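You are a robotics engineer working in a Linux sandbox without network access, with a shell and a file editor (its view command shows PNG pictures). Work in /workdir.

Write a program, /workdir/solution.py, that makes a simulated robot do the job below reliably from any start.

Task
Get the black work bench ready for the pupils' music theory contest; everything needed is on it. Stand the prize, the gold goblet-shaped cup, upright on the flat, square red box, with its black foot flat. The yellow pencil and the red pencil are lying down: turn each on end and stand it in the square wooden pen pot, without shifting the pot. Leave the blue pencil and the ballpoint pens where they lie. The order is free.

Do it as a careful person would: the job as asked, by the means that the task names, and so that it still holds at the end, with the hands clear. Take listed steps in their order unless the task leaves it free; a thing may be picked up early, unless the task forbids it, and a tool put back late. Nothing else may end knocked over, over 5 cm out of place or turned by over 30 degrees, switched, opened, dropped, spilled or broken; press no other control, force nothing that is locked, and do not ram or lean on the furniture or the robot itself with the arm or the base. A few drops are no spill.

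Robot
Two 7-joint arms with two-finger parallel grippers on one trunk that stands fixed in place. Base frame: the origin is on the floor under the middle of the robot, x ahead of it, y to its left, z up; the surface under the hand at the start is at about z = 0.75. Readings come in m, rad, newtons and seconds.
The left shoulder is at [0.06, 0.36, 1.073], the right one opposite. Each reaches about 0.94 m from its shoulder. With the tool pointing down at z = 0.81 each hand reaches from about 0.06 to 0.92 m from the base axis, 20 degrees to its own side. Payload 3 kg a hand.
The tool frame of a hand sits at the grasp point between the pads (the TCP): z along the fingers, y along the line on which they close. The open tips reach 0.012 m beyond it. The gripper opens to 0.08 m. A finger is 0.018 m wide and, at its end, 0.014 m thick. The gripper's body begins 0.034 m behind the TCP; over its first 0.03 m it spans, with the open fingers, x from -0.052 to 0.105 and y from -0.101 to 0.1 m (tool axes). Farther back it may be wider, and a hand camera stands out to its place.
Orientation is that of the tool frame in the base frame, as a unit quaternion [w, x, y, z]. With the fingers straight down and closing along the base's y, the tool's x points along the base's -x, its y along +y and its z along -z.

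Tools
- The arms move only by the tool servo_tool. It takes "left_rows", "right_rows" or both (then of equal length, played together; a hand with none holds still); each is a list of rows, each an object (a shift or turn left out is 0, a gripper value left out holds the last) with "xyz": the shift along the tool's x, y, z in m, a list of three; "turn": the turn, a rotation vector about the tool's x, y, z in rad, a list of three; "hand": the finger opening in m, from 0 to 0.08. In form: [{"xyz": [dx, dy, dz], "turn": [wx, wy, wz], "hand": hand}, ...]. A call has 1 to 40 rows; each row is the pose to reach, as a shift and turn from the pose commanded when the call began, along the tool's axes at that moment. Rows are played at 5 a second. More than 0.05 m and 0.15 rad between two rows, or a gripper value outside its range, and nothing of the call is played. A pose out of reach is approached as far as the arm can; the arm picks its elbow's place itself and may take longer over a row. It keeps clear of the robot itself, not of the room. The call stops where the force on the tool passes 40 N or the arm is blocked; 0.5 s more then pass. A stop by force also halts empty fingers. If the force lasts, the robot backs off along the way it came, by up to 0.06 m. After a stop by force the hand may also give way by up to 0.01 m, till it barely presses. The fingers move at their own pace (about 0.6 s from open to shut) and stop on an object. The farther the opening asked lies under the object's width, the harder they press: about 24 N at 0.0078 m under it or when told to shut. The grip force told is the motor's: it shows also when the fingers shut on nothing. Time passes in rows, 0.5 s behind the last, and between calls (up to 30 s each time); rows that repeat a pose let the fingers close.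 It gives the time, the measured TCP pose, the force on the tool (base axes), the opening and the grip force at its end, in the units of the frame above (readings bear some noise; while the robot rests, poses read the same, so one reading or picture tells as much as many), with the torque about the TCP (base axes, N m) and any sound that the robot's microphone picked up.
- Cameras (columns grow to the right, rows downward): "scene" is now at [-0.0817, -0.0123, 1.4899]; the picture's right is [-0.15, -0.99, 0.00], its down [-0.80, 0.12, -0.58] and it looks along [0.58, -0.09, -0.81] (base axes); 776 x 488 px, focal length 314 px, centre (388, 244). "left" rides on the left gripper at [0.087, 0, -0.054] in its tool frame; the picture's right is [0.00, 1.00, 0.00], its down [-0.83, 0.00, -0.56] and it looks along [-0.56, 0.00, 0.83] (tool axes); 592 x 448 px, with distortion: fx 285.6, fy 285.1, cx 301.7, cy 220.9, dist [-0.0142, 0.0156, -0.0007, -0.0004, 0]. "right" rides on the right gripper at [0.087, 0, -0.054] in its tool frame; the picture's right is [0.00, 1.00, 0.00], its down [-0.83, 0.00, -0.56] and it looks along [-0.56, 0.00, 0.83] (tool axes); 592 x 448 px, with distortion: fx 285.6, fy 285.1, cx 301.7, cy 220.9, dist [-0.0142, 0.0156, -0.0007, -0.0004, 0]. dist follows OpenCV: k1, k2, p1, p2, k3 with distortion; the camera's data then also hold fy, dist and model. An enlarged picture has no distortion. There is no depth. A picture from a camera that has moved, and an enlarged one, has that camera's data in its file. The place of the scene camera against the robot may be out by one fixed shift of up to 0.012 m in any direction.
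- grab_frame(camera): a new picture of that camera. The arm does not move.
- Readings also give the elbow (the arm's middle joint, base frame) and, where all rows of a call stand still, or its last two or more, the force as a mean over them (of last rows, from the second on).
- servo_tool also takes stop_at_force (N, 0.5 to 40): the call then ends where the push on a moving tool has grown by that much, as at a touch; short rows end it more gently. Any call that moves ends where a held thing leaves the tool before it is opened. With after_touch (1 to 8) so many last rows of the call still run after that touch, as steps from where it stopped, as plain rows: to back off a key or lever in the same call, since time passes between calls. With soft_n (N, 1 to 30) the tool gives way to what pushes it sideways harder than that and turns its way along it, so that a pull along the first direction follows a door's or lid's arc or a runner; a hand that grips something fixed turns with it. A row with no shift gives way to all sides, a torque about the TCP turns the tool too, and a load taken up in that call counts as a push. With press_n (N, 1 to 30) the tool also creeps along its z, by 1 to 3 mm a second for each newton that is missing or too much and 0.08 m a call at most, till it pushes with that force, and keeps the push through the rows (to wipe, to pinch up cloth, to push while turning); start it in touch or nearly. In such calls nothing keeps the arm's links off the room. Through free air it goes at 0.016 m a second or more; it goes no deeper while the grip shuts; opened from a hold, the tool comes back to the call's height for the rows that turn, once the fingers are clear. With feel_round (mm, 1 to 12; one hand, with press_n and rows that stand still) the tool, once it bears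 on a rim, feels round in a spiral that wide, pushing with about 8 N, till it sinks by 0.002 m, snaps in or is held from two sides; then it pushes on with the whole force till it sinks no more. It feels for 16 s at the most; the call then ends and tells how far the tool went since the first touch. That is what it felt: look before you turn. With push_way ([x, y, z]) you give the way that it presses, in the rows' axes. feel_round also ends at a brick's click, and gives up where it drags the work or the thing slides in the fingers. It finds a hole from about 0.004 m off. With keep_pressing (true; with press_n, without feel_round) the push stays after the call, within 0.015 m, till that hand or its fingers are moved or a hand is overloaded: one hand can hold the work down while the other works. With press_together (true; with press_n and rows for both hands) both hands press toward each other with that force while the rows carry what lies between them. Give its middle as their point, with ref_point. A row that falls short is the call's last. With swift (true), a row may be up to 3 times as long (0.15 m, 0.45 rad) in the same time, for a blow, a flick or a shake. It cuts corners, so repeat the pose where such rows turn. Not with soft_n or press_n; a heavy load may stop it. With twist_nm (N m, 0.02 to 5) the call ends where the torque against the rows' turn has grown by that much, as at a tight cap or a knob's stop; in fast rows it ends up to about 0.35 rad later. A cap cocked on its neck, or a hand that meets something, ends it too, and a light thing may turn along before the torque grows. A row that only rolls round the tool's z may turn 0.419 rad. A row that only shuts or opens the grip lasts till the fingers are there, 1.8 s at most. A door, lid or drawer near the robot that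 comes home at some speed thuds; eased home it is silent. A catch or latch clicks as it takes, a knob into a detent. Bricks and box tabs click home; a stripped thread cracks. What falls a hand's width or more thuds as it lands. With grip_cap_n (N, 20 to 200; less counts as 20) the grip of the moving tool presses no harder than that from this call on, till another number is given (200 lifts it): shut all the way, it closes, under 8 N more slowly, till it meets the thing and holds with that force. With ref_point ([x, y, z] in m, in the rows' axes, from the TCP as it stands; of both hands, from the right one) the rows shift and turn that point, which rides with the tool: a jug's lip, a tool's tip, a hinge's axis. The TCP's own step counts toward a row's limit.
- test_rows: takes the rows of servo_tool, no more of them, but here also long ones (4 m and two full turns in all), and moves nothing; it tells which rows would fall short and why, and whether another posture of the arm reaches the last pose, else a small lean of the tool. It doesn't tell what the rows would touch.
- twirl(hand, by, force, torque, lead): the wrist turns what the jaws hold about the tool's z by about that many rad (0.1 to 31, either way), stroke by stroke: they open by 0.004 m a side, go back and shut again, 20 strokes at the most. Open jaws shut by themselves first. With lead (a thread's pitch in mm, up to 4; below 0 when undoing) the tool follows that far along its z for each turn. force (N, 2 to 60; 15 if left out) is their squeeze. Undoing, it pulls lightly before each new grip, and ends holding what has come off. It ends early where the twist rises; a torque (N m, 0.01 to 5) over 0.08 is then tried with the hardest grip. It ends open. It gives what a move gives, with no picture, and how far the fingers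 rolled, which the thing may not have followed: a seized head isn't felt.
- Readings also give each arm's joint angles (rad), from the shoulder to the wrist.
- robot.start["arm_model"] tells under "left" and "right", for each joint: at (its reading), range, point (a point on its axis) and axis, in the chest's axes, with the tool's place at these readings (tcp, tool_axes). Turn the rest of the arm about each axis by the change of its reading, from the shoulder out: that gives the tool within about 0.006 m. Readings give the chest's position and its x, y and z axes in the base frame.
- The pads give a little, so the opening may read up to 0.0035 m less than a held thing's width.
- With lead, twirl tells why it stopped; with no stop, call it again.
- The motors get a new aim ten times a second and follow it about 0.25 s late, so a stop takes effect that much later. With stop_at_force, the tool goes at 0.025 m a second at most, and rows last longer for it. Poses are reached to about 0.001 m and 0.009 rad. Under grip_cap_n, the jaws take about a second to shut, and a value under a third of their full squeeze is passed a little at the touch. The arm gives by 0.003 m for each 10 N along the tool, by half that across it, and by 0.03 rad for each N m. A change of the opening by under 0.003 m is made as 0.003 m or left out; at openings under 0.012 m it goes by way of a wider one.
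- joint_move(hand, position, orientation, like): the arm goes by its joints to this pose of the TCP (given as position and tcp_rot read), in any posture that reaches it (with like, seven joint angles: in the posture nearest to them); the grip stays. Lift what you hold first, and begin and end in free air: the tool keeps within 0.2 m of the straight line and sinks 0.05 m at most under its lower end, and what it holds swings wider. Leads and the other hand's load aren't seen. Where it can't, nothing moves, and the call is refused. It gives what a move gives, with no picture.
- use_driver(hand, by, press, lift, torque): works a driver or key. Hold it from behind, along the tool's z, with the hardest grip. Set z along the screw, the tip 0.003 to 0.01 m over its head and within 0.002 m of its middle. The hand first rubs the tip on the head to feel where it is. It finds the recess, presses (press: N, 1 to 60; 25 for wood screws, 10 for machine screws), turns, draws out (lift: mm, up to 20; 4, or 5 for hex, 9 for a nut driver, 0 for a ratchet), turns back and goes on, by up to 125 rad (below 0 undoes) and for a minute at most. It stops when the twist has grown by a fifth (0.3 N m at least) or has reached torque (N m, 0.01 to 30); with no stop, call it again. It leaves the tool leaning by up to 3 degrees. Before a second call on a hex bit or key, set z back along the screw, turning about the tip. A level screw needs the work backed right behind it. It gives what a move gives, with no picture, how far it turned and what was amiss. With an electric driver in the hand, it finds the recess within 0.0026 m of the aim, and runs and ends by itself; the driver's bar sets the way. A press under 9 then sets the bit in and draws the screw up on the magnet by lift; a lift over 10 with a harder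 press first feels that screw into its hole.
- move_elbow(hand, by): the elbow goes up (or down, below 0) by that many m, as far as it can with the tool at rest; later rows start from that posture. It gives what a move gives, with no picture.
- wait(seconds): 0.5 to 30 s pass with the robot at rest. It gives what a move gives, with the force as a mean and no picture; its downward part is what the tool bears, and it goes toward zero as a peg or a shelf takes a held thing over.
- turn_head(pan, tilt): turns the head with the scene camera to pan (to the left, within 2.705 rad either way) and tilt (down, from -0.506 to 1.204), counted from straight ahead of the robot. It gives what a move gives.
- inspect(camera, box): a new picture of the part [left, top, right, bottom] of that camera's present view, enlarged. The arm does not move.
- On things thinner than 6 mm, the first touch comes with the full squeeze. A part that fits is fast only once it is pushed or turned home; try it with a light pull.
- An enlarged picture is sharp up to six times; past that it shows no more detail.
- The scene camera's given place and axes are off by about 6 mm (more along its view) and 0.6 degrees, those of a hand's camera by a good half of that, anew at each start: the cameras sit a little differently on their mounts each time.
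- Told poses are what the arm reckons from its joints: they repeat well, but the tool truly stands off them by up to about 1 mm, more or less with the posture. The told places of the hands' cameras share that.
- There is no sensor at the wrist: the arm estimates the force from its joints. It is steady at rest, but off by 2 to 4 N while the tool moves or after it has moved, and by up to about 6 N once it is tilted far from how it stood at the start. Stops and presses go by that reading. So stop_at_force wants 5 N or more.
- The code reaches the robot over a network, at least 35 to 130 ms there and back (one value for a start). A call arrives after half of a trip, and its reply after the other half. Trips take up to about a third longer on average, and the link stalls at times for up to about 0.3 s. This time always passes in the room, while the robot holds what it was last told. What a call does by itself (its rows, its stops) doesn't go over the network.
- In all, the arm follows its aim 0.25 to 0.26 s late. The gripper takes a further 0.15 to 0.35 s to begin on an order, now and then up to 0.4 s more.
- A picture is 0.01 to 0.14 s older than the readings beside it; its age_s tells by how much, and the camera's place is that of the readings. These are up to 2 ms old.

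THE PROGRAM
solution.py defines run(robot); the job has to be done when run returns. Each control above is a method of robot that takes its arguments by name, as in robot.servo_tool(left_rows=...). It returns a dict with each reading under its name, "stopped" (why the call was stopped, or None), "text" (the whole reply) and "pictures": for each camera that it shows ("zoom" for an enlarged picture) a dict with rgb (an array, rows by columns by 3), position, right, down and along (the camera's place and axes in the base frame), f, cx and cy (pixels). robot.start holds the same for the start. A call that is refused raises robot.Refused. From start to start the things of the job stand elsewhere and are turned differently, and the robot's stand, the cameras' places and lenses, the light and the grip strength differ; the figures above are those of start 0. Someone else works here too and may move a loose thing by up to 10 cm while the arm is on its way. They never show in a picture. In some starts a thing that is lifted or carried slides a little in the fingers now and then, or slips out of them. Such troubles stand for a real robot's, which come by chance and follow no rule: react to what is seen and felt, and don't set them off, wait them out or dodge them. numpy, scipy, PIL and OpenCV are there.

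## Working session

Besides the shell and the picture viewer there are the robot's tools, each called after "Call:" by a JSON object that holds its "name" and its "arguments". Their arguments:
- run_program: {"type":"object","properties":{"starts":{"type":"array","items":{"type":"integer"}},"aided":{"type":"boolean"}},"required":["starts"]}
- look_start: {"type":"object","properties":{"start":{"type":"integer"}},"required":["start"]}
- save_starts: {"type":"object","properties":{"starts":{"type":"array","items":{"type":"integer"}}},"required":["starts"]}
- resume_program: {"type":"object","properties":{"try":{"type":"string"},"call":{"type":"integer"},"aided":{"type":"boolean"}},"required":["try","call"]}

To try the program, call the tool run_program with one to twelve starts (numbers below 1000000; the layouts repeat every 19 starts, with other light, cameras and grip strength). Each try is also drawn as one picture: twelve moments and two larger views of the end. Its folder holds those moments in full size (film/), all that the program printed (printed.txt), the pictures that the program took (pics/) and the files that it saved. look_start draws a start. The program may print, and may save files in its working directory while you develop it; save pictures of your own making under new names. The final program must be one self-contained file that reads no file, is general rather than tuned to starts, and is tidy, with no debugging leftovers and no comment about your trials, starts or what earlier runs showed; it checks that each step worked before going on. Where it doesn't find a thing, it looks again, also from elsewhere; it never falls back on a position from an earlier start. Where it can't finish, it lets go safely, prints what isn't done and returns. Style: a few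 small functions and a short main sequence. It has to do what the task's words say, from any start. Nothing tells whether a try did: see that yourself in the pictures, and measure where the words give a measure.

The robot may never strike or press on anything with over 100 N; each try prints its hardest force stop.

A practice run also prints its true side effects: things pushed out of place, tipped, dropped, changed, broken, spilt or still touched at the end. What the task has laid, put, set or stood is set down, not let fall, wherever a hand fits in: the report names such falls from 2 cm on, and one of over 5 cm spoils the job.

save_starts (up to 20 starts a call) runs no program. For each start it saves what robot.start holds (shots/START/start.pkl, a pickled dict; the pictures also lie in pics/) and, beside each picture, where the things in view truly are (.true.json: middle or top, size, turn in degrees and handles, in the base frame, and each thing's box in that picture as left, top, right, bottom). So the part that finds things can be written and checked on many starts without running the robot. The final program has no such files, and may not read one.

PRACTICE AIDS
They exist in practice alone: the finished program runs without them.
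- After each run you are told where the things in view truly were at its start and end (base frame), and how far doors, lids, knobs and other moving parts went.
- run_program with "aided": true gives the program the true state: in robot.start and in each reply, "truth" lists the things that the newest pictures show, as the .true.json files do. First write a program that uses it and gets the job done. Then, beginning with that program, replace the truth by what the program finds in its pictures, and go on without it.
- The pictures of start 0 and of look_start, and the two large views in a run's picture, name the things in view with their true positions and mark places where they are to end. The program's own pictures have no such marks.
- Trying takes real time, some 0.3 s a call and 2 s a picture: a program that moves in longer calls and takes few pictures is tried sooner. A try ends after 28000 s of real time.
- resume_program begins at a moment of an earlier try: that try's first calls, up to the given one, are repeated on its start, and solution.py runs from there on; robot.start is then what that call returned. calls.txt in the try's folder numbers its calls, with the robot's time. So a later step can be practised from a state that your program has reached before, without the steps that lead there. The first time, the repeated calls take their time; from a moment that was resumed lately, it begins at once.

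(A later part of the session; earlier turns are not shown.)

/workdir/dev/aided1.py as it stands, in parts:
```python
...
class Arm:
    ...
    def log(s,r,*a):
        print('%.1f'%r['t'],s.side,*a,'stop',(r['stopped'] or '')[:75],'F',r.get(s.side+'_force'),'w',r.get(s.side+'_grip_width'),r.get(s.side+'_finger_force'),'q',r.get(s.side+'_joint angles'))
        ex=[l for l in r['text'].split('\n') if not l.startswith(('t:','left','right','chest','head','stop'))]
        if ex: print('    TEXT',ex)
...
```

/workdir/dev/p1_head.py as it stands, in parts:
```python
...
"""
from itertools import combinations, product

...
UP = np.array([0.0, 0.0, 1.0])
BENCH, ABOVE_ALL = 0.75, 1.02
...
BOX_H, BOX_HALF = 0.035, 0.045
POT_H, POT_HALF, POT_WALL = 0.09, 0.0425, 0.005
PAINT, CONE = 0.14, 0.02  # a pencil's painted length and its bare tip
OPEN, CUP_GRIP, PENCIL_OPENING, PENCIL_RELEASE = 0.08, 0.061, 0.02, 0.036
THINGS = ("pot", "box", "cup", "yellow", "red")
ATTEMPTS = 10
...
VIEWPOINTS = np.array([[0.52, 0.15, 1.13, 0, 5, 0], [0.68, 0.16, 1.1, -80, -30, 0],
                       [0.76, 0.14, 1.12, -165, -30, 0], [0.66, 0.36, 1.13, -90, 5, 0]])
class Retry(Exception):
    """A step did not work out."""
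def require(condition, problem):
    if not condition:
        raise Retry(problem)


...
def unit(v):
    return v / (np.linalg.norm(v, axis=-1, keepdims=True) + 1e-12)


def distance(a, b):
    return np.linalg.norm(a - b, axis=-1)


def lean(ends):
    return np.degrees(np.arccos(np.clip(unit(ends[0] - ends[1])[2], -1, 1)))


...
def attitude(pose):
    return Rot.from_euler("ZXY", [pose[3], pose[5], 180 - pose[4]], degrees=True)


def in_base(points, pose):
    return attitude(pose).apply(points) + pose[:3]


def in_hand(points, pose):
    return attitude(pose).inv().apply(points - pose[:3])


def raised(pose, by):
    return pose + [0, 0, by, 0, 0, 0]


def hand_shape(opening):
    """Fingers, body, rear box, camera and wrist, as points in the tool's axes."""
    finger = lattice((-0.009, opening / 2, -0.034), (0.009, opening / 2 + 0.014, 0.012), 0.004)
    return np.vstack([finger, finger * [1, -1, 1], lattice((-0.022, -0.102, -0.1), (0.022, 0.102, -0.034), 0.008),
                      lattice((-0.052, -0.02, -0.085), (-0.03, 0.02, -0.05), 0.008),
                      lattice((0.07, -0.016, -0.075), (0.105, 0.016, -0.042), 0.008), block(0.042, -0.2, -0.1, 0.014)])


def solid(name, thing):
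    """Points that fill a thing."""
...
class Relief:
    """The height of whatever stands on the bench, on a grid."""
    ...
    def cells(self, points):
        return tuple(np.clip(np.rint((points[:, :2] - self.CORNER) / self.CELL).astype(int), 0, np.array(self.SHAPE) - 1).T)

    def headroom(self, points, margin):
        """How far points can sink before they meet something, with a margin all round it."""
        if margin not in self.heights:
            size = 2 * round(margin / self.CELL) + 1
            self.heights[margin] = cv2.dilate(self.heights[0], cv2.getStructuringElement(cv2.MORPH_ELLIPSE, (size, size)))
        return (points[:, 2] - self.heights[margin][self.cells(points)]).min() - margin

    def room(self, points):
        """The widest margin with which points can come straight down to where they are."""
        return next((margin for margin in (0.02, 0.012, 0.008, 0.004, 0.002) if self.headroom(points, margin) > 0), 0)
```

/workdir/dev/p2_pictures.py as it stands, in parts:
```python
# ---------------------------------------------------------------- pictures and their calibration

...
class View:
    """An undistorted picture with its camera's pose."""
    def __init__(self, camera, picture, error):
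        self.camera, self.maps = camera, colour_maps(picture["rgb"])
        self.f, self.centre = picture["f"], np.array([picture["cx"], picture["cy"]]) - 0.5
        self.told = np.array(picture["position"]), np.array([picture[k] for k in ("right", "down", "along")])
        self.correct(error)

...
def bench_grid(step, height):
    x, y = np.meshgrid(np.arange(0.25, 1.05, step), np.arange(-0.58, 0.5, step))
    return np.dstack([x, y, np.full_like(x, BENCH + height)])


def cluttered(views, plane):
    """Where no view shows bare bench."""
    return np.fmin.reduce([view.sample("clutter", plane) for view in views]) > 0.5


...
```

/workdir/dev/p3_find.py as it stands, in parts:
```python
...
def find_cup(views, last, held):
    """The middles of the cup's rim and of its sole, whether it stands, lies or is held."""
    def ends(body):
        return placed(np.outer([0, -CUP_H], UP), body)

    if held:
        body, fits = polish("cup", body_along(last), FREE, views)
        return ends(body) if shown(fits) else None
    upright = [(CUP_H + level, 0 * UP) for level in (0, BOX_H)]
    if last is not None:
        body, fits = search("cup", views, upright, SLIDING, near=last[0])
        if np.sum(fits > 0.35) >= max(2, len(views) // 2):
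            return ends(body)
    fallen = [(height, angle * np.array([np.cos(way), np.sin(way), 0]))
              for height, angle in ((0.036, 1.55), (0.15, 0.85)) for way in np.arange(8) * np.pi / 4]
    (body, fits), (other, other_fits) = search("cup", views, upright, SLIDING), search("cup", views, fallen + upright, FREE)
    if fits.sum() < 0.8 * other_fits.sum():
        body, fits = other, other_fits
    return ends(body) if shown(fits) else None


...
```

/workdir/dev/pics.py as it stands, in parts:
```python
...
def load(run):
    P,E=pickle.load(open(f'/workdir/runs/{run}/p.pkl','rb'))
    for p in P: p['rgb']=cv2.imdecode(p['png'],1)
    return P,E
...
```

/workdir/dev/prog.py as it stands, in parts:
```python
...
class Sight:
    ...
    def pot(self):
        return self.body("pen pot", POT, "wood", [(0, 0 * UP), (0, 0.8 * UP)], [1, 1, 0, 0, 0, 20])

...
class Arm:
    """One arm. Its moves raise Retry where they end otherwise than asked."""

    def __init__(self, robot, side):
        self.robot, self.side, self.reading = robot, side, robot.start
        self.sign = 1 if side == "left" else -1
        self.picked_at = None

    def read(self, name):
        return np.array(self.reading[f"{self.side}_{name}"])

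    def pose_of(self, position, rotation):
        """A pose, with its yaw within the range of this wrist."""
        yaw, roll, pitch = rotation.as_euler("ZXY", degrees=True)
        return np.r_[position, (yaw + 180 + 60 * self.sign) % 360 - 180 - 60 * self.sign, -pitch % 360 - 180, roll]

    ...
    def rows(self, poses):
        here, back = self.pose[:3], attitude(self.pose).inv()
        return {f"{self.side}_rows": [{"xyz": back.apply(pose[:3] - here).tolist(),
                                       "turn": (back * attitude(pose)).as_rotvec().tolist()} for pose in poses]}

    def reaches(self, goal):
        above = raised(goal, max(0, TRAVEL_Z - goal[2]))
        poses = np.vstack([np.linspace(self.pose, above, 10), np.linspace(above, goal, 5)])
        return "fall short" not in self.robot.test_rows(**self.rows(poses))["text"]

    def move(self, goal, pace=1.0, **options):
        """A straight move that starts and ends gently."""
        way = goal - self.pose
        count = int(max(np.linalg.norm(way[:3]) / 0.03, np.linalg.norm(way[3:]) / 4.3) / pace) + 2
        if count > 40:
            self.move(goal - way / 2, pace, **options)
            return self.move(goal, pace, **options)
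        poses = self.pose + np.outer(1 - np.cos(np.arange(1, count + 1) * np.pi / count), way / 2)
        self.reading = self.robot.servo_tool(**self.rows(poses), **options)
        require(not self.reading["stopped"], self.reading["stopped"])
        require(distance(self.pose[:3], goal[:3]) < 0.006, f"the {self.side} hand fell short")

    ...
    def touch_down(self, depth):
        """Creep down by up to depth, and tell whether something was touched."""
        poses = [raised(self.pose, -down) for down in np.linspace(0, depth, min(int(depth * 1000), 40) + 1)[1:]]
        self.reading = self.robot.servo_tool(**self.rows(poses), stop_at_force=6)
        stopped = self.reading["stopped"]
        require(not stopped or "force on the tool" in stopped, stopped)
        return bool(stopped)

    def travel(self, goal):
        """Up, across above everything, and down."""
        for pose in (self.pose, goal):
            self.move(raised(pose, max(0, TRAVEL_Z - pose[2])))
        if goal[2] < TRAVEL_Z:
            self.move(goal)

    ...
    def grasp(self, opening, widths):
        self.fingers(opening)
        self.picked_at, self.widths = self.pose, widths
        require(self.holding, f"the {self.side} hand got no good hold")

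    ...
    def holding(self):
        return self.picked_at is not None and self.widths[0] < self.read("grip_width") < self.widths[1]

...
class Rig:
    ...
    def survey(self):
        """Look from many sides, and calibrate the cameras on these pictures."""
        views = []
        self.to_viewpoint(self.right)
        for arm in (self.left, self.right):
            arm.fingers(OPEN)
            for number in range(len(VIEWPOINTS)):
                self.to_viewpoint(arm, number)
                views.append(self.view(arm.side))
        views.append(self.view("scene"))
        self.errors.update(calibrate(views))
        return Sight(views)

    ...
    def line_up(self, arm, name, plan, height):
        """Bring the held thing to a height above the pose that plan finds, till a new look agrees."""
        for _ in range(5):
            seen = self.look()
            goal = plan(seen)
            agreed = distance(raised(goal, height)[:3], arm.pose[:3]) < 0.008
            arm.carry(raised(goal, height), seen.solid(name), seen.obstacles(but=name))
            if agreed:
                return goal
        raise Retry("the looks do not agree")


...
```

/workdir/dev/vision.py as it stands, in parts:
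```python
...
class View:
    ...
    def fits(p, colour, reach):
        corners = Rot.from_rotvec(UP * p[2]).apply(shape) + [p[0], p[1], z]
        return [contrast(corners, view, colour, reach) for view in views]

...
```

View /tmp/a.png

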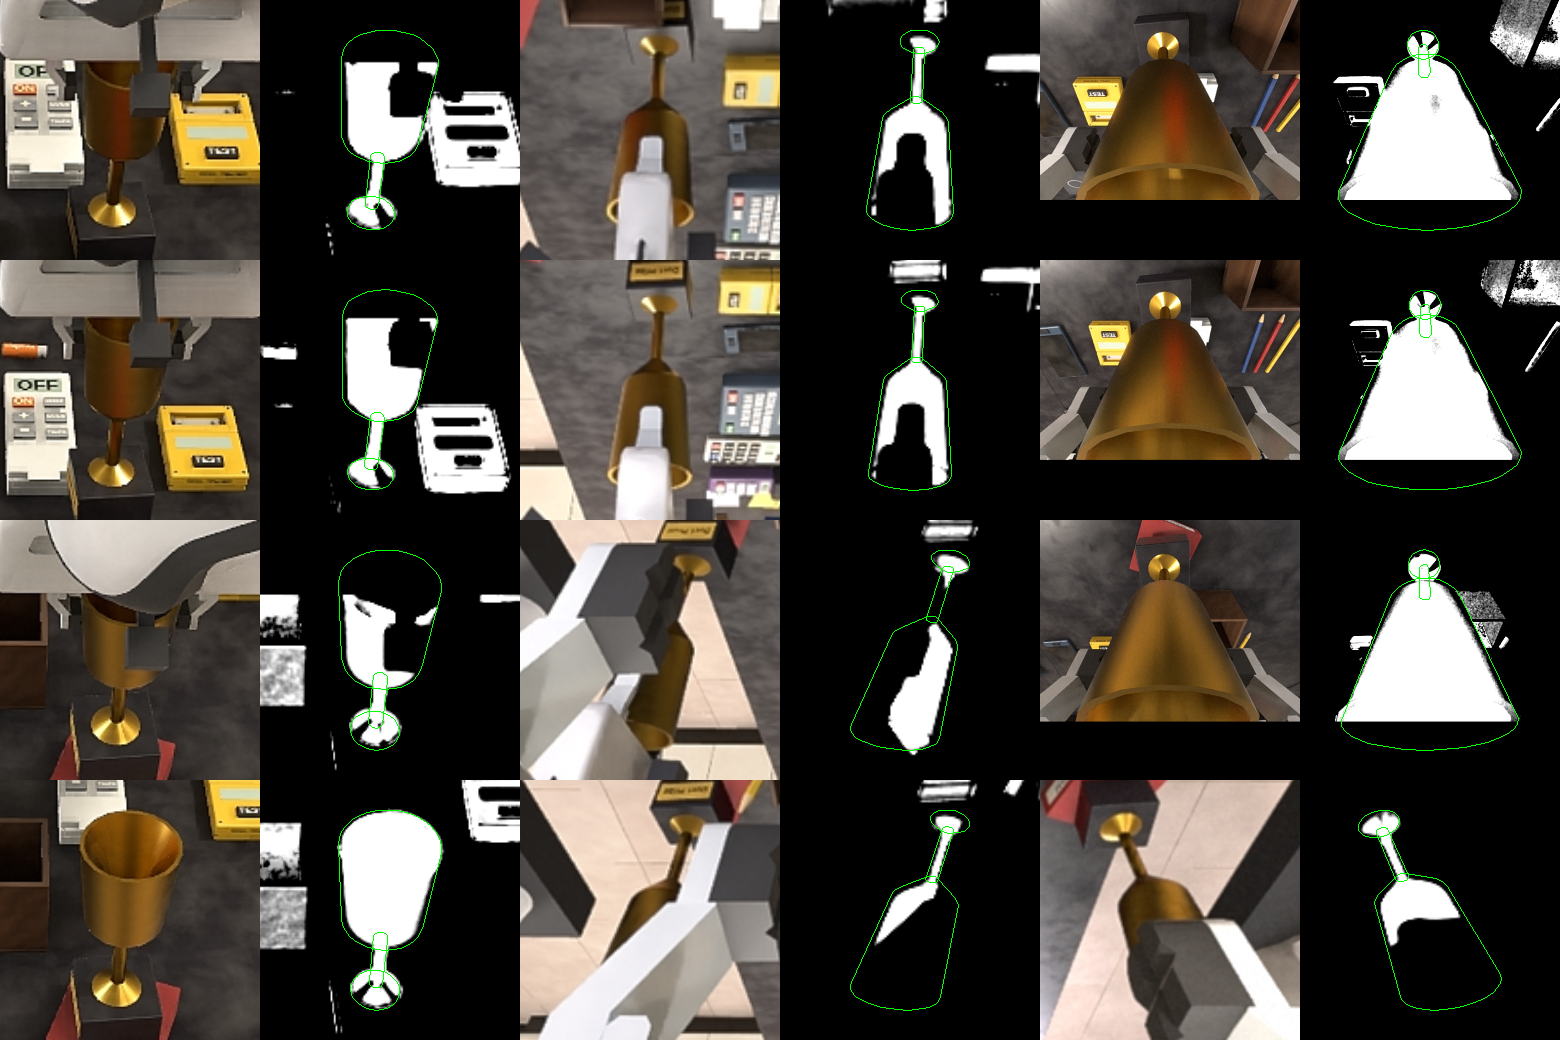

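```bash
cd /workdir && python3 - <<'EOF'
import pickle,numpy as np
s=pickle.load(open('shots/0/start.pkl','rb'))
for side in ('left','right'):
    m=s['arm_model'][side]
    print(side,[j['range'] for j in m['joints']] if 'joints' in m else m.keys())
import re
p=open('dev/p1_head.py').read()
a=p.index('    def headroom(self'); b=p.index('    def room(self')
p=p[:a]+'''    def under(self, points, margin):
        """The height of what stands below each point, with a margin all round it."""
        if margin not in self.heights:
            size = 2 * round(margin / self.CELL) + 1
            self.heights[margin] = cv2.dilate(self.heights[0], cv2.getStructuringElement(cv2.MORPH_ELLIPSE, (size, size)))
        return self.heights[margin][self.cells(points)] + margin

'''+'''    def room(self, points):
        """The widest margin with which points can come straight down to where they are."""
        return next((gap for gap in (0.02, 0.012, 0.008, 0.004, 0.002) if all(points[:, 2] > self.under(points, gap))), 0)


'''
p=p.replace('from itertools import','from contextlib import suppress\nfrom itertools import')
open('dev/p1_head.py','w').write(p)
p=open('dev/p3_find.py').read()
p=p.replace('''return ends(body) if shown(fits) else None
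    upright''','''return ends(body) if shown(1.5 * fits) else None
    upright''').replace("if np.sum(fits > 0.35) >= max(2, len(views) // 2):","if fits.mean() > 0.24:").replace('''        body, fits = other, other_fits
    return ends(body) if shown(fits) else None''','''        body, fits = other, other_fits
    return ends(body) if shown(1.2 * fits) else None''')
open('dev/p3_find.py','w').write(p)
EOF
cat > dev/p4_robot.py <<'EOF'
# ---------------------------------------------------------------- the robot

class Arm:
    """One arm. Its moves raise Retry where they end otherwise than asked."""

    def __init__(self, robot, side):
        self.robot, self.side, self.reading = robot, side, robot.start
        self.sign, self.posture = 1 if side == "left" else -1, self.read("joint angles").tolist()
        self.load = self.load_ends = self.picked_at = None

    def read(self, name):
        return np.array(self.reading[f"{self.side}_{name}"])

    def pose_of(self, position, rotation):
        """A pose, with its yaw within the range of this wrist."""
        yaw, roll, pitch = rotation.as_euler("ZXY", degrees=True)
        return np.r_[position, (yaw + 180 + 50 * self.sign) % 360 - 180 - 50 * self.sign, -pitch % 360 - 180, roll]

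    @property
    def pose(self):
        return self.pose_of(self.read("position"), Rot.from_quat(np.roll(self.read("tcp_rot"), -1)))

    def viewpoint(self, number):
        return VIEWPOINTS[number] * [1, self.sign, 1, self.sign, 1, 1]

    def rows(self, poses):
        here, back = self.pose[:3], attitude(self.pose).inv()
        return {f"{self.side}_rows": [{"xyz": back.apply(pose[:3] - here).tolist(),
                                       "turn": (back * attitude(pose)).as_rotvec().tolist()} for pose in poses]}

    def reaches(self, *poses):
        legs = [np.linspace(a, b, 5)[1:] for a, b in zip((self.pose, *poses), poses)]
        try:
            return "fall short" not in self.robot.test_rows(**self.rows(np.vstack(legs)))["text"]
        except self.robot.Refused:
            return False

    def play(self, poses, **options):
        """Play poses as rows, and tell why they were stopped, if they were."""
        for first in range(0, len(poses), 40):
            try:
                self.reading = self.robot.servo_tool(**self.rows(poses[first:first + 40]), **options)
            except self.robot.Refused as refusal:
                raise Retry(refusal)
            if self.reading["stopped"]:
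                return self.reading["stopped"]
        require(distance(self.pose[:3], poses[-1, :3]) < 0.006, f"the {self.side} hand fell short")
        return None

    def move(self, *poses, pace=1.0):
        """Move through poses, starting and ending gently."""
        path = np.vstack([self.pose, *poses])
        legs = np.maximum(distance(path[1:, :3], path[:-1, :3]) / 0.03, distance(path[1:, 3:], path[:-1, 3:]) / 7)
        if legs.sum() > 0.04:
            marks, count = np.r_[0, np.cumsum(legs)], int(legs.sum() / pace) + 3
            steps = np.cumsum([min(k + 1, count - k, 3) for k in range(count)])
            stopped = self.play(np.column_stack([np.interp(steps / steps[-1] * marks[-1], marks, part) for part in path.T]))
            require(not stopped, stopped)

    def creep(self, goal, step):
        """Go slowly to a pose, and tell whether something was in the way: a touch counts once it is felt again."""
        for _ in range(6):
            start = self.pose
            stopped = self.play(np.linspace(start, goal, int(distance(start[:3], goal[:3]) / step) + 3)[1:], stop_at_force=7)
            require(not stopped or "force on the tool" in stopped, stopped)
            if not stopped or distance(self.pose[:3], start[:3]) < 0.002:
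                break
        return bool(stopped)

    def descend(self, goal):
        self.creep(goal, 0.005)
        require(distance(self.pose[:3], goal[:3]) < 0.004, f"something is in the way of the {self.side} hand")

    def touch_down(self, depth):
        return self.creep(raised(self.pose, -depth), 0.002)

    def shape(self):
        """The hand with what it holds, as points in the tool's axes."""
        return np.vstack([hand_shape(self.read("grip_width"))] + ([solid(self.load, self.load_ends)] if self.load else []))

    def route(self, goal, floor):
        """The straight way to a pose, raised wherever a part would be below floor(points)."""
        shape, start = self.shape(), self.pose
        path = np.linspace(start, goal, int(max(distance(start[:3], goal[:3]) / 0.01, distance(start[3:], goal[3:]) / 4)) + 2)
        for pose in path:
            points = in_base(shape, pose)
            pose[2] += max(0, (floor(points) - points[:, 2]).max())
        ticks = np.arange(len(path))
        path[:, 2] = (path[:, 2] - 0.01 * np.maximum(0, np.abs(ticks - ticks[:, None]) - 1)).max(1)
        return [*path, goal]

    def travel(self, goal):
        """Up, across above everything, and down."""
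        self.move(*self.route(goal, lambda points: ABOVE_ALL))

    def carry(self, goal, relief, pace):
        """Take the load to a pose, just clear of all that stands on the way."""
        self.move(*self.route(goal, lambda points: np.maximum(relief.under(points, 0.012), BENCH + 0.012)), pace=pace)

    def fingers(self, opening):
        self.reading = self.robot.servo_tool(**{f"{self.side}_rows": [{"hand": opening}] * 2})
        self.load = None

    def grasp(self, name, ends):
        opening, self.widths = (CUP_GRIP, (CUP_GRIP + 0.003, 0.076)) if name == "cup" else (0.0, (0.003, 0.011))
        self.fingers(opening)
        self.load, self.load_ends, self.picked_at = name, in_hand(ends, self.pose), self.pose
        require(self.holding, f"the {self.side} hand got no good hold")

    @property
    def holding(self):
        return self.load and self.widths[0] < self.read("grip_width") < self.widths[1]

    def release(self):
        self.fingers(OPEN if self.load == "cup" else PENCIL_RELEASE)

    def put_back(self):
        """Set down whatever is still held where it came from."""
        if self.holding:
            with suppress(Retry):
                self.travel(raised(self.picked_at, 0.1))
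            with suppress(Retry):
                self.creep(np.r_[self.pose[:2], self.picked_at[2] - 0.002, self.pose[3:]], 0.004)
        if self.load:
            self.release()

    def park(self):
        """Rise, and go out of the way in the arm's first posture."""
        goal = self.viewpoint(-1)
        with suppress(Retry):
            self.travel(np.r_[self.pose[:2], max(self.pose[2], 1.12), self.pose[3:]])
        with suppress(self.robot.Refused):
            self.reading = self.robot.joint_move(hand=self.side, position=goal[:3].tolist(), like=self.posture,
                                                 orientation=np.roll(attitude(goal).as_quat(), 1).tolist())
        with suppress(Retry):
            self.travel(goal)


class Rig:
    """Both arms, the three cameras, and where the things were last seen."""

    def __init__(self, robot):
        self.robot, self.left, self.right = robot, Arm(robot, "left"), Arm(robot, "right")
        self.errors = dict.fromkeys(("scene", "left", "right"), np.zeros(6))
        self.places, self.clutter, self.failed_grasps = {}, None, []
        robot.turn_head(pan=0.0, tilt=0.8)

    def view(self, camera):
        first = self.robot.start["pictures"][camera]
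        box = [0, 0, *first["rgb"].shape[1::-1]]
        if camera == "scene":
            box = [int(first["cx" if k % 2 == 0 else "cy"] + first["f"] * t) for k, t in enumerate((-0.6, -0.42, 0.6, 0.33))]
        return View(camera, self.robot.inspect(camera=camera, box=box)["pictures"]["zoom"], self.errors[camera])

    def place(self, name):
        require(name in self.places, f"{THINGS[name]} is not in view")
        return self.places[name]

    def update(self, names, views, held=None):
        for name in names:
            found = find(name, views, self.places.pop(name, None), name == held)
            if found is not None:
                self.places[name] = found

    def look(self, *names, held=None):
        """Find these things anew, without moving."""
        self.update(names, [self.view(camera) for camera in self.errors], held)
        return [self.place(name) for name in names]

    def take_stock(self, views):
        """Find all things, and note where anything else lies about: that counts as 3 cm high."""
        self.update(THINGS, views)
        plane = bench_grid(Relief.CELL, 0.004)
        clutter, self.clutter = plane[cluttered(views, plane)], np.empty((0, 3))
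        self.clutter = clutter[self.relief().under(clutter, 0.006) < BENCH] + 0.026 * UP

    def relief(self, but=None):
        return Relief(np.vstack([self.clutter] + [solid(name, place) for name, place in self.places.items() if name != but]))

    def overview(self):
        self.left.park()
        self.right.park()
        self.take_stock([self.view(camera) for camera in self.errors])

    def survey(self):
        """Look from many sides, and calibrate the cameras on these pictures."""
        views = []
        self.left.park()
        self.right.park()
        for arm in (self.left, self.right):
            for number in range(len(VIEWPOINTS)):
                with suppress(Retry):
                    arm.travel(arm.viewpoint(number))
                views.append(self.view(arm.side))
        views.append(self.view("scene"))
        self.errors.update(calibrate(views))
        self.take_stock(views)

    def line_up(self, arm, target, plan, height, pace):
        """Bring the load to a height above the pose that plan() gives, till a new look at it and its target agrees."""
        goal = plan()
        for _ in range(5):
            arm.carry(raised(goal, height), self.relief(but=arm.load), pace)
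            self.places[arm.load] = expected = in_base(arm.load_ends, arm.pose)
            ends, _ = self.look(arm.load, target, held=arm.load)
            ends = nearest_first(ends, expected[0])
            require(distance(ends[0], arm.pose[:3]) < 0.06, f"{THINGS[arm.load]} is not in the hand")
            arm.load_ends, before = in_hand(ends, arm.pose), goal
            goal = plan()
            if distance(goal[:3], before[:3]) < 0.01 and distance(goal[3:], before[3:]) < 6:
                arm.move(raised(goal, height))
                return goal
        raise Retry("the looks do not agree")


EOF
cat > dev/p5_task.py <<'EOF'
# ---------------------------------------------------------------- grasping and placing

def nearest_first(ends, point):
    return ends[np.argsort(distance(ends, point))]


def grasp_along(arm, ends, inset, slant, side):
    """The pose that takes a long thing near its first end, the hand slanting out over that end.

    With side 1 the hand's camera is beyond that end, with -1 over the thing."""
    way = unit(ends[1] - ends[0])
    rotation = attitude([0, 0, 0, np.degrees(np.arctan2(side * way[1], side * way[0])), side * slant, 0])
    pose = arm.pose_of(ends[0] + inset * way, rotation)
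    return raised(pose, max(0, BENCH - in_base(hand_shape(0), pose)[:, 2].min()))


def bringing(arm, pose, ends, place, way, swing=0):
    """From a hand's pose and its load's ends in it, the pose that puts the second end at a place and the first a given way."""
    ends, turn = in_base(ends, pose), Rot.from_rotvec(UP * swing, degrees=True)
    turn = Rot.align_vectors([way], [turn.apply(unit(ends[0] - ends[1]))])[0] * turn
    return arm.pose_of(place + turn.apply(pose[:3] - ends[1]), turn * attitude(pose))


# ---------------------------------------------------------------- the cup

def cup_stands(rig, name):
    cup = rig.place(name)
    return lean(cup) < 5 and distance(cup[1], rig.place("box")[:3] + BOX_H * UP) < 0.015


def take_cup(rig, arm):
    def grasp():
        require(lean(rig.place("cup")) < 10, "the cup is not upright")
        return np.r_[rig.place("cup")[0] - 0.024 * UP, 0, 0, 0]

    first = grasp()
    arm.fingers(OPEN)
    arm.travel(raised(first, 0.075))
    rig.look("cup")
    arm.move(raised(grasp(), 0.075), raised(grasp(), 0.045))
    arm.descend(grasp())
    rig.look("cup", "box", "pot")
    require(distance(grasp()[:3], arm.pose[:3]) < 0.008, "the cup has been moved")
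    arm.grasp("cup", rig.place("cup"))


def place_cup(rig, name):
    def on_box():
        return bringing(arm, arm.pose, arm.load_ends, rig.place("box")[:3] + BOX_H * UP, UP)

    arm = rig.right
    take_cup(rig, arm)
    arm.move(np.r_[arm.pose[:2], on_box()[2] + 0.017, arm.pose[3:]], pace=0.5)
    goal = rig.line_up(arm, "box", on_box, 0.017, pace=0.6)
    require(arm.touch_down(0.027) and abs(arm.pose[2] - goal[2]) < 0.009, "the cup did not come down on the box")
    arm.release()
    arm.move(raised(arm.pose, 0.05), pace=0.4)


# ---------------------------------------------------------------- the pencils

def pencil_stands(rig, name):
    (top, foot), pot = rig.place(name), rig.place("pot")
    if lean(rig.place(name)) > 52 or foot[2] > BENCH + 0.05:
        return False
    at_rim = foot + (top - foot) * (BENCH + 0.8 * POT_H - foot[2]) / (top[2] - foot[2])
    return np.abs(Rot.from_rotvec(-pot[3:]).apply(at_rim - pot[:3])[:2]).max() < POT_HALF - 0.002


def corners_of_pot(arm, pose, ends, pot, relief):
    """Poses that stand a held pencil in a free corner of the pot, leaning into it a little; the best first."""
    options, hand, pencil = [], hand_shape(PENCIL_RELEASE), solid("pencil", ends)
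    for corner, yaw in product(range(4), range(-210, 111, 15)):
        out = Rot.from_rotvec(pot[3:] + corner * np.pi / 2 * UP).apply([1, 1, 0])
        goal = bringing(arm, pose, ends, pot[:3] + 0.022 * out + POT_WALL * UP, UP + 0.05 * out, yaw - pose[3])
        fingers = attitude(goal).apply(UP)
        awkward = np.hypot(*fingers[:2]) * abs(np.degrees(np.arctan2(fingers[1], fingers[0])) + 75)
        if awkward < 50 and fingers[2] < -0.05 and relief.room(in_base(pencil, goal)) >= 0.004:
            room, there = relief.room(in_base(hand, goal)), distance(goal[:2], pose[:2]) < 0.015 and abs(yaw - pose[3]) < 7
            options += [(awkward / 8 + abs(yaw - pose[3]) / 60 - out[0] - 600 * room - 6 * there, goal)] * (room >= 0.004)
    return [goal for _, goal in sorted(options, key=lambda option: option[0])]


def pencil_grasps(rig, arm, name):
    """The grasps that have room and let the hand stand the pencil up, as (ends, inset, slant, side); the best first."""
    pencil, relief, options = rig.place(name), rig.relief(but=name), []
    tall = Relief(np.vstack([solid(other, rig.places[other]) for other in ("pot", "box", "cup") if other in rig.places]))
    for ends, *style in product((pencil, pencil[::-1]), (0.012, 0.004, 0.026), (15, 24, 8, -10, -35), (1, -1)):
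        pose, (inset, slant, side) = grasp_along(arm, ends, *style), style
        angle, hand = lean(ends) - slant, in_base(hand_shape(PENCIL_OPENING), pose)
        if angle < 85 and lean(ends) < 100 and (inset + CONE) * np.cos(np.radians(angle)) < 0.028 and tall.room(hand):
            failures = sum(distance(pose[:3], other[:3]) < 0.01 and abs(pose[3] - other[3]) < 20 for other in rig.failed_grasps)
            cost = (abs(angle - 75) / 5 + 150 * abs(inset - 0.012) + 30 * pose[0] + abs(pose[3]) / 50 + 8 * failures
                    - 3000 * min(relief.room(hand), 0.004) - 500 * min(tall.room(hand), 0.012))
            options.append((cost, (ends, *style)))
    return [grasp for _, grasp in sorted(options, key=lambda option: option[0])]


def choose_grasp(rig, arm, name):
    """The best grasp from which the arm also reaches the pot."""
    relief = rig.relief(but=name)
    for ends, *style in pencil_grasps(rig, arm, name):
        pose = grasp_along(arm, ends, *style)
        way = [raised(pose, 0.25), pose]
        if arm.reaches(*way):
            for goal in corners_of_pot(arm, pose, in_hand(ends, pose), rig.place("pot"), relief)[:3]:
                if arm.reaches(*way, raised(pose, 0.05), raised(goal, 0.12), goal):
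                    return ends, style
    raise Retry(f"no grasp on {THINGS[name]} has room and is in reach")


def take_pencil(rig, arm, name):
    ends, style = choose_grasp(rig, arm, name)
    grasp = grasp_along(arm, ends, *style)
    rig.failed_grasps.append(grasp)
    arm.fingers(PENCIL_OPENING)
    arm.travel(raised(grasp, 0.14))
    for height, tolerance in ((0.04, 0.012), (0, 0.006)):
        ends = nearest_first(rig.look(name, "pot")[0], ends[0])
        grasp, before = grasp_along(arm, ends, *style), grasp
        require(distance(grasp[:3], before[:3]) < 0.015, f"{THINGS[name]} has been moved")
        arm.move(np.r_[grasp[:2], arm.pose[2], grasp[3:]])
        arm.descend(raised(grasp, height))
    arm.grasp(name, ends)
    rig.failed_grasps.pop()


def stand_pencil(rig, name):
    def in_pot():
        for goal in corners_of_pot(arm, arm.pose, arm.load_ends, rig.place("pot"), rig.relief(but=name)):
            if arm.reaches(raised(arm.pose, 0.05), raised(goal, 0.12), goal):
                return goal
        raise Retry(f"the hand has no room to stand {THINGS[name]} in the pot")

    arm, (x, y) = rig.left, rig.place("pot")[:2]
    rig.right.travel(np.array([x + 0.08, min(y, *rig.place(name)[:, 1]) - 0.24, 1.14, 90, 0, 0]))
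    take_pencil(rig, arm, name)
    goal = rig.line_up(arm, "pot", in_pot, POT_H + CONE + 0.008, pace=1.0)
    arm.descend(raised(goal, CONE + 0.008))
    require(arm.touch_down(CONE + 0.02) and arm.holding, f"{THINGS[name]} did not reach the pot's floor")
    arm.release()
    arm.move(arm.pose + np.r_[attitude(arm.pose).apply(-0.06 * UP), 0, 0, 0], pace=0.5)


# ---------------------------------------------------------------- the job

JOBS = {"cup": (place_cup, cup_stands), "yellow": (stand_pencil, pencil_stands), "red": (stand_pencil, pencil_stands)}


def is_done(rig, name):
    try:
        return JOBS[name][1](rig, name)
    except Retry:
        return False


def attempt(rig, name):
    """Do one job and check it; after any trouble, empty the hands and look at everything anew."""
    done = [other for other in JOBS if is_done(rig, other)] + [name]
    try:
        JOBS[name][0](rig, name)
        rig.overview()
        for other in done:
            require(is_done(rig, other), f"{THINGS[other]} is not seen in its place")
    except Retry as problem:
        print(f"While placing {THINGS[name]}: {problem}")
        rig.left.put_back()
        rig.right.put_back()
        rig.survey()


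def run(robot):
    rig, attempts = Rig(robot), dict.fromkeys(JOBS, 0)
    rig.survey()
    while todo := [name for name in JOBS if attempts[name] < ATTEMPTS and not is_done(rig, name)]:
        name = min(todo, key=attempts.get)
        attempts[name] += 1
        attempt(rig, name)
    undone = [THINGS[name] for name in JOBS if not is_done(rig, name)]
    print("Not in place: " + ", ".join(undone) if undone else "All in place.")
EOF
sed -i 's/^THINGS = .*/THINGS = {"pot": "the pen pot", "box": "the red box", "cup": "the cup", "yellow": "the yellow pencil", "red": "the red pencil"}/' dev/p1_head.py
cat > dev/wrap.py <<'EOF'


# ======================= development wrapper =======================
import pickle as _pk, time as _time, traceback as _tb
_log = open('log.txt', 'w')
_pics = []; _now = [0.0]
np.set_printoptions(precision=4, suppress=True, linewidth=220)
def _L(*a):
    _log.write(' '.join(map(str, a)) + '\n'); _log.flush()
_print = print
def print(*a):
    _print('%.0fs' % _now[0], *[str(x)[:110] for x in a]); _L('PRINT', *a)
class _Proxy:
    def __init__(s, robot): s._r = robot; s.start = robot.start; s.Refused = robot.Refused; s.n = 0
    def __getattr__(s, name):
        def call(**kw):
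            try: r = getattr(s._r, name)(**kw)
            except s.Refused as e:
                _L('REFUSED', name, str(e)[:200]); raise
            s.n += 1; _now[0] = r.get('t', _now[0])
            th = r.get('truth') or []
            th = [t for t in th if 'centre' in t and t['name'] in ('pencil', 'cup trophy', 'medal box', 'pen pot')]
            if name == 'inspect':
                p = dict(r['pictures']['zoom']); p.update(cam=kw['camera'], truth=th, n=s.n)
                p['png'] = cv2.imencode('.png', p.pop('rgb'))[1]; _pics.append(p)
            elif name == 'test_rows':
                _L(s.n, 'test', len(kw.get('left_rows', [])), r['text'][:170].replace('\n', ' ') if 'fall short' in r['text'] else 'ok')
            else:
                for side in ('left', 'right'):
                    if side + '_rows' in kw or kw.get('hand') == side:
                        a = Arm(s, side); a.reading = r; p = a.pose
                        _L(s.n, '%.1f' % r['t'], side[0], len(kw.get(side + '_rows', [])), p[:3], np.round(p[3:], 1), 'F', r[side + '_force'], 'w', r[side + '_grip_width'],
                           r[side + '_finger_force'], 'q', np.round(r[side + '_joint angles'], 1), kw.get('stop_at_force', ''), (r['stopped'] or '')[:110],
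                           [l for l in r['text'].split('\n') if 'heard' in l or 'short' in l] or '')
            return r
        return call
_View0 = View.__init__
def _vinit(s, camera, picture, error):
    _View0(s, camera, picture, error); s.idx = len(_pics) - 1
View.__init__ = _vinit
_shown = shown; _fits = []
def shown(fits, views=2):
    _fits.append(fits); return _shown(fits, views)
_find = find
def find(name, views, last=None, held=False):
    _fits.clear(); t0 = _time.process_time(); thing = _find(name, views, last, held); dt = _time.process_time() - t0
    f = '/'.join('%d' % (100 * f) for f in _fits[-1]) if _fits else ''
    if thing is None:
        _L('     see', views[-1].idx, name, 'NONE', f); return None
    key = {'pot': 'pen pot', 'box': 'medal box', 'cup': 'cup trophy'}.get(name, 'pencil')
    th = [t for v in views[-3:] for t in _pics[v.idx]['truth'] if t['name'] == key]
    if thing.ndim == 2: c = thing.mean(0); ex = 'lean %.0f hd %.0f' % (lean(thing), np.degrees(np.arctan2(*(thing[0] - thing[1])[1::-1])))
    else: c = thing[:3] + [0, 0, 0.045 if key == 'pen pot' else 0.017]; ex = 'yaw %.1f' % np.degrees(thing[5])
    e = ''
    if th:
        t = min(th, key=lambda t: np.linalg.norm(c - t['centre']))
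        e = 'ERR %s %d/%d' % (np.round((c - t['centre']) * 1000), t['yaw'], t['tilt'])
    _L('     see', views[-1].idx, name, c, ex, f, e, '%.1fs' % dt)
    return thing
_cal = calibrate; _errs = []
def calibrate(views):
    e = _cal(views); _errs.append((len(_pics), e)); _L('CAL', {c: np.round(x * 1000).astype(int).tolist() for c, x in e.items()}); return e
_run = run
def run(robot):
    t0 = _time.process_time(); px = _Proxy(robot)
    try:
        _run(px)
    except Exception:
        _L(_tb.format_exc()); raise
    finally:
        _pk.dump((_pics, _errs), open('p.pkl', 'wb')); _L('cpu', _time.process_time() - t0, 'calls', px.n, 'pics', len(_pics))
EOF
cat > dev/build.sh <<'EOF'
#!/bin/bash
cd /workdir; cat dev/p1_head.py dev/p2_pictures.py dev/p3_find.py dev/p4_robot.py dev/p5_task.py > dev/prog.py
cat dev/prog.py "$@" > solution.py; python3 -m py_compile solution.py; wc -l dev/prog.py
EOF
chmod +x dev/build.sh; dev/build.sh dev/wrap.py
cat > dev/t5.py <<'EOF'
import sys,time; sys.path.insert(0,'/workdir/dev')
from prog import *; from pics import *
np.set_printoptions(precision=3,suppress=True,linewidth=200)
class R:
    Refused=KeyError
    start={'left_position':[0.66,0.36,1.13],'left_tcp_rot':list(np.roll(attitude([0,0,0,-90,5,0]).as_quat(),1)),'left_joint angles':[0]*7,'right_joint angles':[0]*7,'left_grip_width':0.007}
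    def test_rows(s,**k): return {'text':''}
    def turn_head(s,**k): pass
for run,idx in (('007_start11',range(9)),('007_start11',range(39,42)),('007_start2',range(42,45))):
    rig=Rig(R()); t=time.time(); rig.take_stock(views(run,idx)); print(run,time.time()-t,len(rig.clutter))
    for n in ('yellow','red'):
        t=time.time(); G=pencil_grasps(rig,rig.left,n); print(n,len(G),'%.2f'%(time.time()-t))
        for g in G[:3]:
            p=grasp_along(rig.left,*g); t=time.time(); rel=rig.relief(n); C=corners_of_pot(rig.left,p,in_hand(g[0],p),rig.place('pot'),rel)
            print('   ',g[1:],p,rel.room(in_base(hand_shape(PENCIL_OPENING),p)),len(C),C[0] if C else '', rel.room(in_base(hand_shape(0.036),C[0])) if C else '','%.2f'%(time.time()-t))
EOF
python3 dev/t5.py
```

```text
left dict_keys(['at', 'range', 'point', 'axis', 'slides', 'tcp', 'tool_axes'])
right dict_keys(['at', 'range', 'point', 'axis', 'slides', 'tcp', 'tool_axes'])
805 dev/prog.py
007_start11 9.856417894363403 19070
yellow 36 0.09
    (0.012, 15, 1) [ 0.715  0.207  0.764 -5.754 15.     0.   ] 0.008 20 [  0.615   0.119   0.882 108.523 -77.199   3.613] 0.02 0.05
    (0.004, 15, 1) [ 0.707  0.208  0.764 -5.754 15.     0.   ] 0.008 20 [  0.615   0.119   0.89  108.523 -77.199   3.613] 0.02 0.05
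    (0.012, 8, 1) [ 0.715  0.207  0.763 -5.754  8.     0.   ] 0.008 10 [  0.615   0.118   0.882 108.523 -84.199   3.613] 0.02 0.05
red 36 0.10
    (0.012, 15, 1) [ 0.713  0.169  0.764 -2.485 15.     0.   ] 0.004 20 [  0.615   0.119   0.882 108.542 -77.493   3.613] 0.02 0.05
    (0.012, 8, 1) [ 0.713  0.169  0.763 -2.485  8.     0.   ] 0.004 10 [  0.615   0.118   0.882 108.542 -84.493   3.613] 0.02 0.05
    (0.004, 8, 1) [ 0.705  0.17   0.763 -2.485  8.     0.   ] 0.008 20 [  0.615   0.119   0.89  108.542 -84.493   3.613] 0.02 0.05
007_start11 3.096830129623413 31857
yellow 16 0.08
    (0.012, -35, 1) [  0.55    0.13    0.873 -68.614 -35.      0.   ] 0.012 5 [  0.619   0.053   0.883 105.597 -60.801   2.028] 0.02 0.04
    (0.004, -35, 1) [  0.549   0.134   0.88  -68.614 -35.      0.   ] 0.02 5 [  0.62    0.053   0.891 105.597 -60.801   2.028] 0.02 0.04
    (0.004, -35, -1) [  0.549   0.134   0.88  111.386  35.      0.   ] 0.012 1 [   0.62     0.053    0.891 -118.941   63.227   -3.9  ] 0.004 0.04
red 36 0.09
    (0.012, 15, 1) [ 0.714  0.169  0.764 -2.379 15.     0.   ] 0.004 0   0.04
    (0.012, 8, 1) [ 0.714  0.169  0.763 -2.379  8.     0.   ] 0.004 0   0.04
    (0.004, 8, 1) [ 0.706  0.169  0.763 -2.379  8.     0.   ] 0.008 0   0.04
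007_start2 2.7925519943237305 28488
yellow 12 0.09
    (0.012, -35, 1) [  0.549   0.072   0.884 -50.395 -35.      0.   ] 0.012 1 [  0.562   0.059   0.883  44.485 -49.443  -4.045] 0.02 0.05
    (0.004, -35, 1) [  0.548   0.074   0.892 -50.395 -35.      0.   ] 0.012 1 [  0.562   0.06    0.891  44.485 -49.443  -4.045] 0.02 0.04
    (0.012, -35, -1) [  0.549   0.072   0.884 129.605  35.      0.   ] 0.012 2 [  0.562   0.059   0.883 -44.999  53.513  -0.011] 0.02 0.05
red 16 0.10
    (0.012, 15, 1) [   0.667    0.17     0.764 -102.683   15.       0.   ] 0.02 0   0.05
    (0.012, 24, -1) [  0.667   0.17    0.765  77.317 -24.      0.   ] 0.02 0   0.05
    (0.004, 15, -1) [  0.669   0.178   0.764  77.317 -15.      0.   ] 0.012 0   0.05
```

```bash
cd /workdir && python3 - <<'EOF'
import pickle,numpy as np
s=pickle.load(open('shots/0/start.pkl','rb'))
print(s['arm_model']['left']['range'])
p=open('dev/p5_task.py').read()
p=p.replace('''        if awkward < 50 and fingers[2] < -0.05 and relief.room(in_base(pencil, goal)) >= 0.004:''','''        shaft = in_base(pencil, goal)
        if awkward < 50 and fingers[2] < -0.05 and relief.room(shaft[shaft[:, 2] > BENCH + POT_H / 2]) >= 0.004:''')
open('dev/p5_task.py','w').write(p)
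EOF
dev/build.sh dev/wrap.py; python3 dev/t5.py | tail -14
```

```text
[[-2.86234, 2.86234], [-1.72788, 1.72788], [-2.86234, 2.86234], [0.10472, 3.03687], [-2.86234, 2.86234], [-0.57596, 3.12414], [-3.64774, 2.07694]]
806 dev/prog.py
    (0.004, -35, -1) [  0.549   0.134   0.88  111.386  35.      0.   ] 0.012 17 [  0.619   0.111   0.891 -74.147  66.31   -3.512] 0.02 0.06
red 36 0.10
    (0.012, 15, 1) [ 0.714  0.169  0.764 -2.379 15.     0.   ] 0.004 2 [  0.621   0.12    0.882  76.994 -78.751   2.107] 0.02 0.05
    (0.012, 8, 1) [ 0.714  0.169  0.763 -2.379  8.     0.   ] 0.004 2 [  0.621   0.12    0.882  76.994 -85.751   2.107] 0.02 0.05
    (0.004, 8, 1) [ 0.706  0.169  0.763 -2.379  8.     0.   ] 0.008 2 [  0.621   0.12    0.89   76.994 -85.751   2.107] 0.02 0.05
007_start2 2.5881404876708984 28488
yellow 12 0.07
    (0.012, -35, 1) [  0.549   0.072   0.884 -50.395 -35.      0.   ] 0.012 25 [  0.619   0.002   0.883 105.316 -45.95    1.996] 0.02 0.05
    (0.004, -35, 1) [  0.548   0.074   0.892 -50.395 -35.      0.   ] 0.012 25 [  0.619   0.002   0.891 105.316 -45.95    1.996] 0.02 0.05
    (0.012, -35, -1) [  0.549   0.072   0.884 129.605  35.      0.   ] 0.012 27 [  0.619   0.059   0.883 -74.615  51.457  -3.523] 0.02 0.05
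red 16 0.09
    (0.012, 15, 1) [   0.667    0.17     0.764 -102.683   15.       0.   ] 0.02 3 [  0.621   0.07    0.882  77.09  -79.941   2.16 ] 0.02 0.05
    (0.012, 24, -1) [  0.667   0.17    0.765  77.317 -24.      0.   ] 0.02 3 [   0.621    0.07     0.882 -102.91    70.941   -2.16 ] 0.02 0.05
    (0.004, 15, -1) [  0.669   0.178   0.764  77.317 -15.      0.   ] 0.012 3 [   0.622    0.07     0.89  -102.91    79.941   -2.16 ] 0.02 0.05
```

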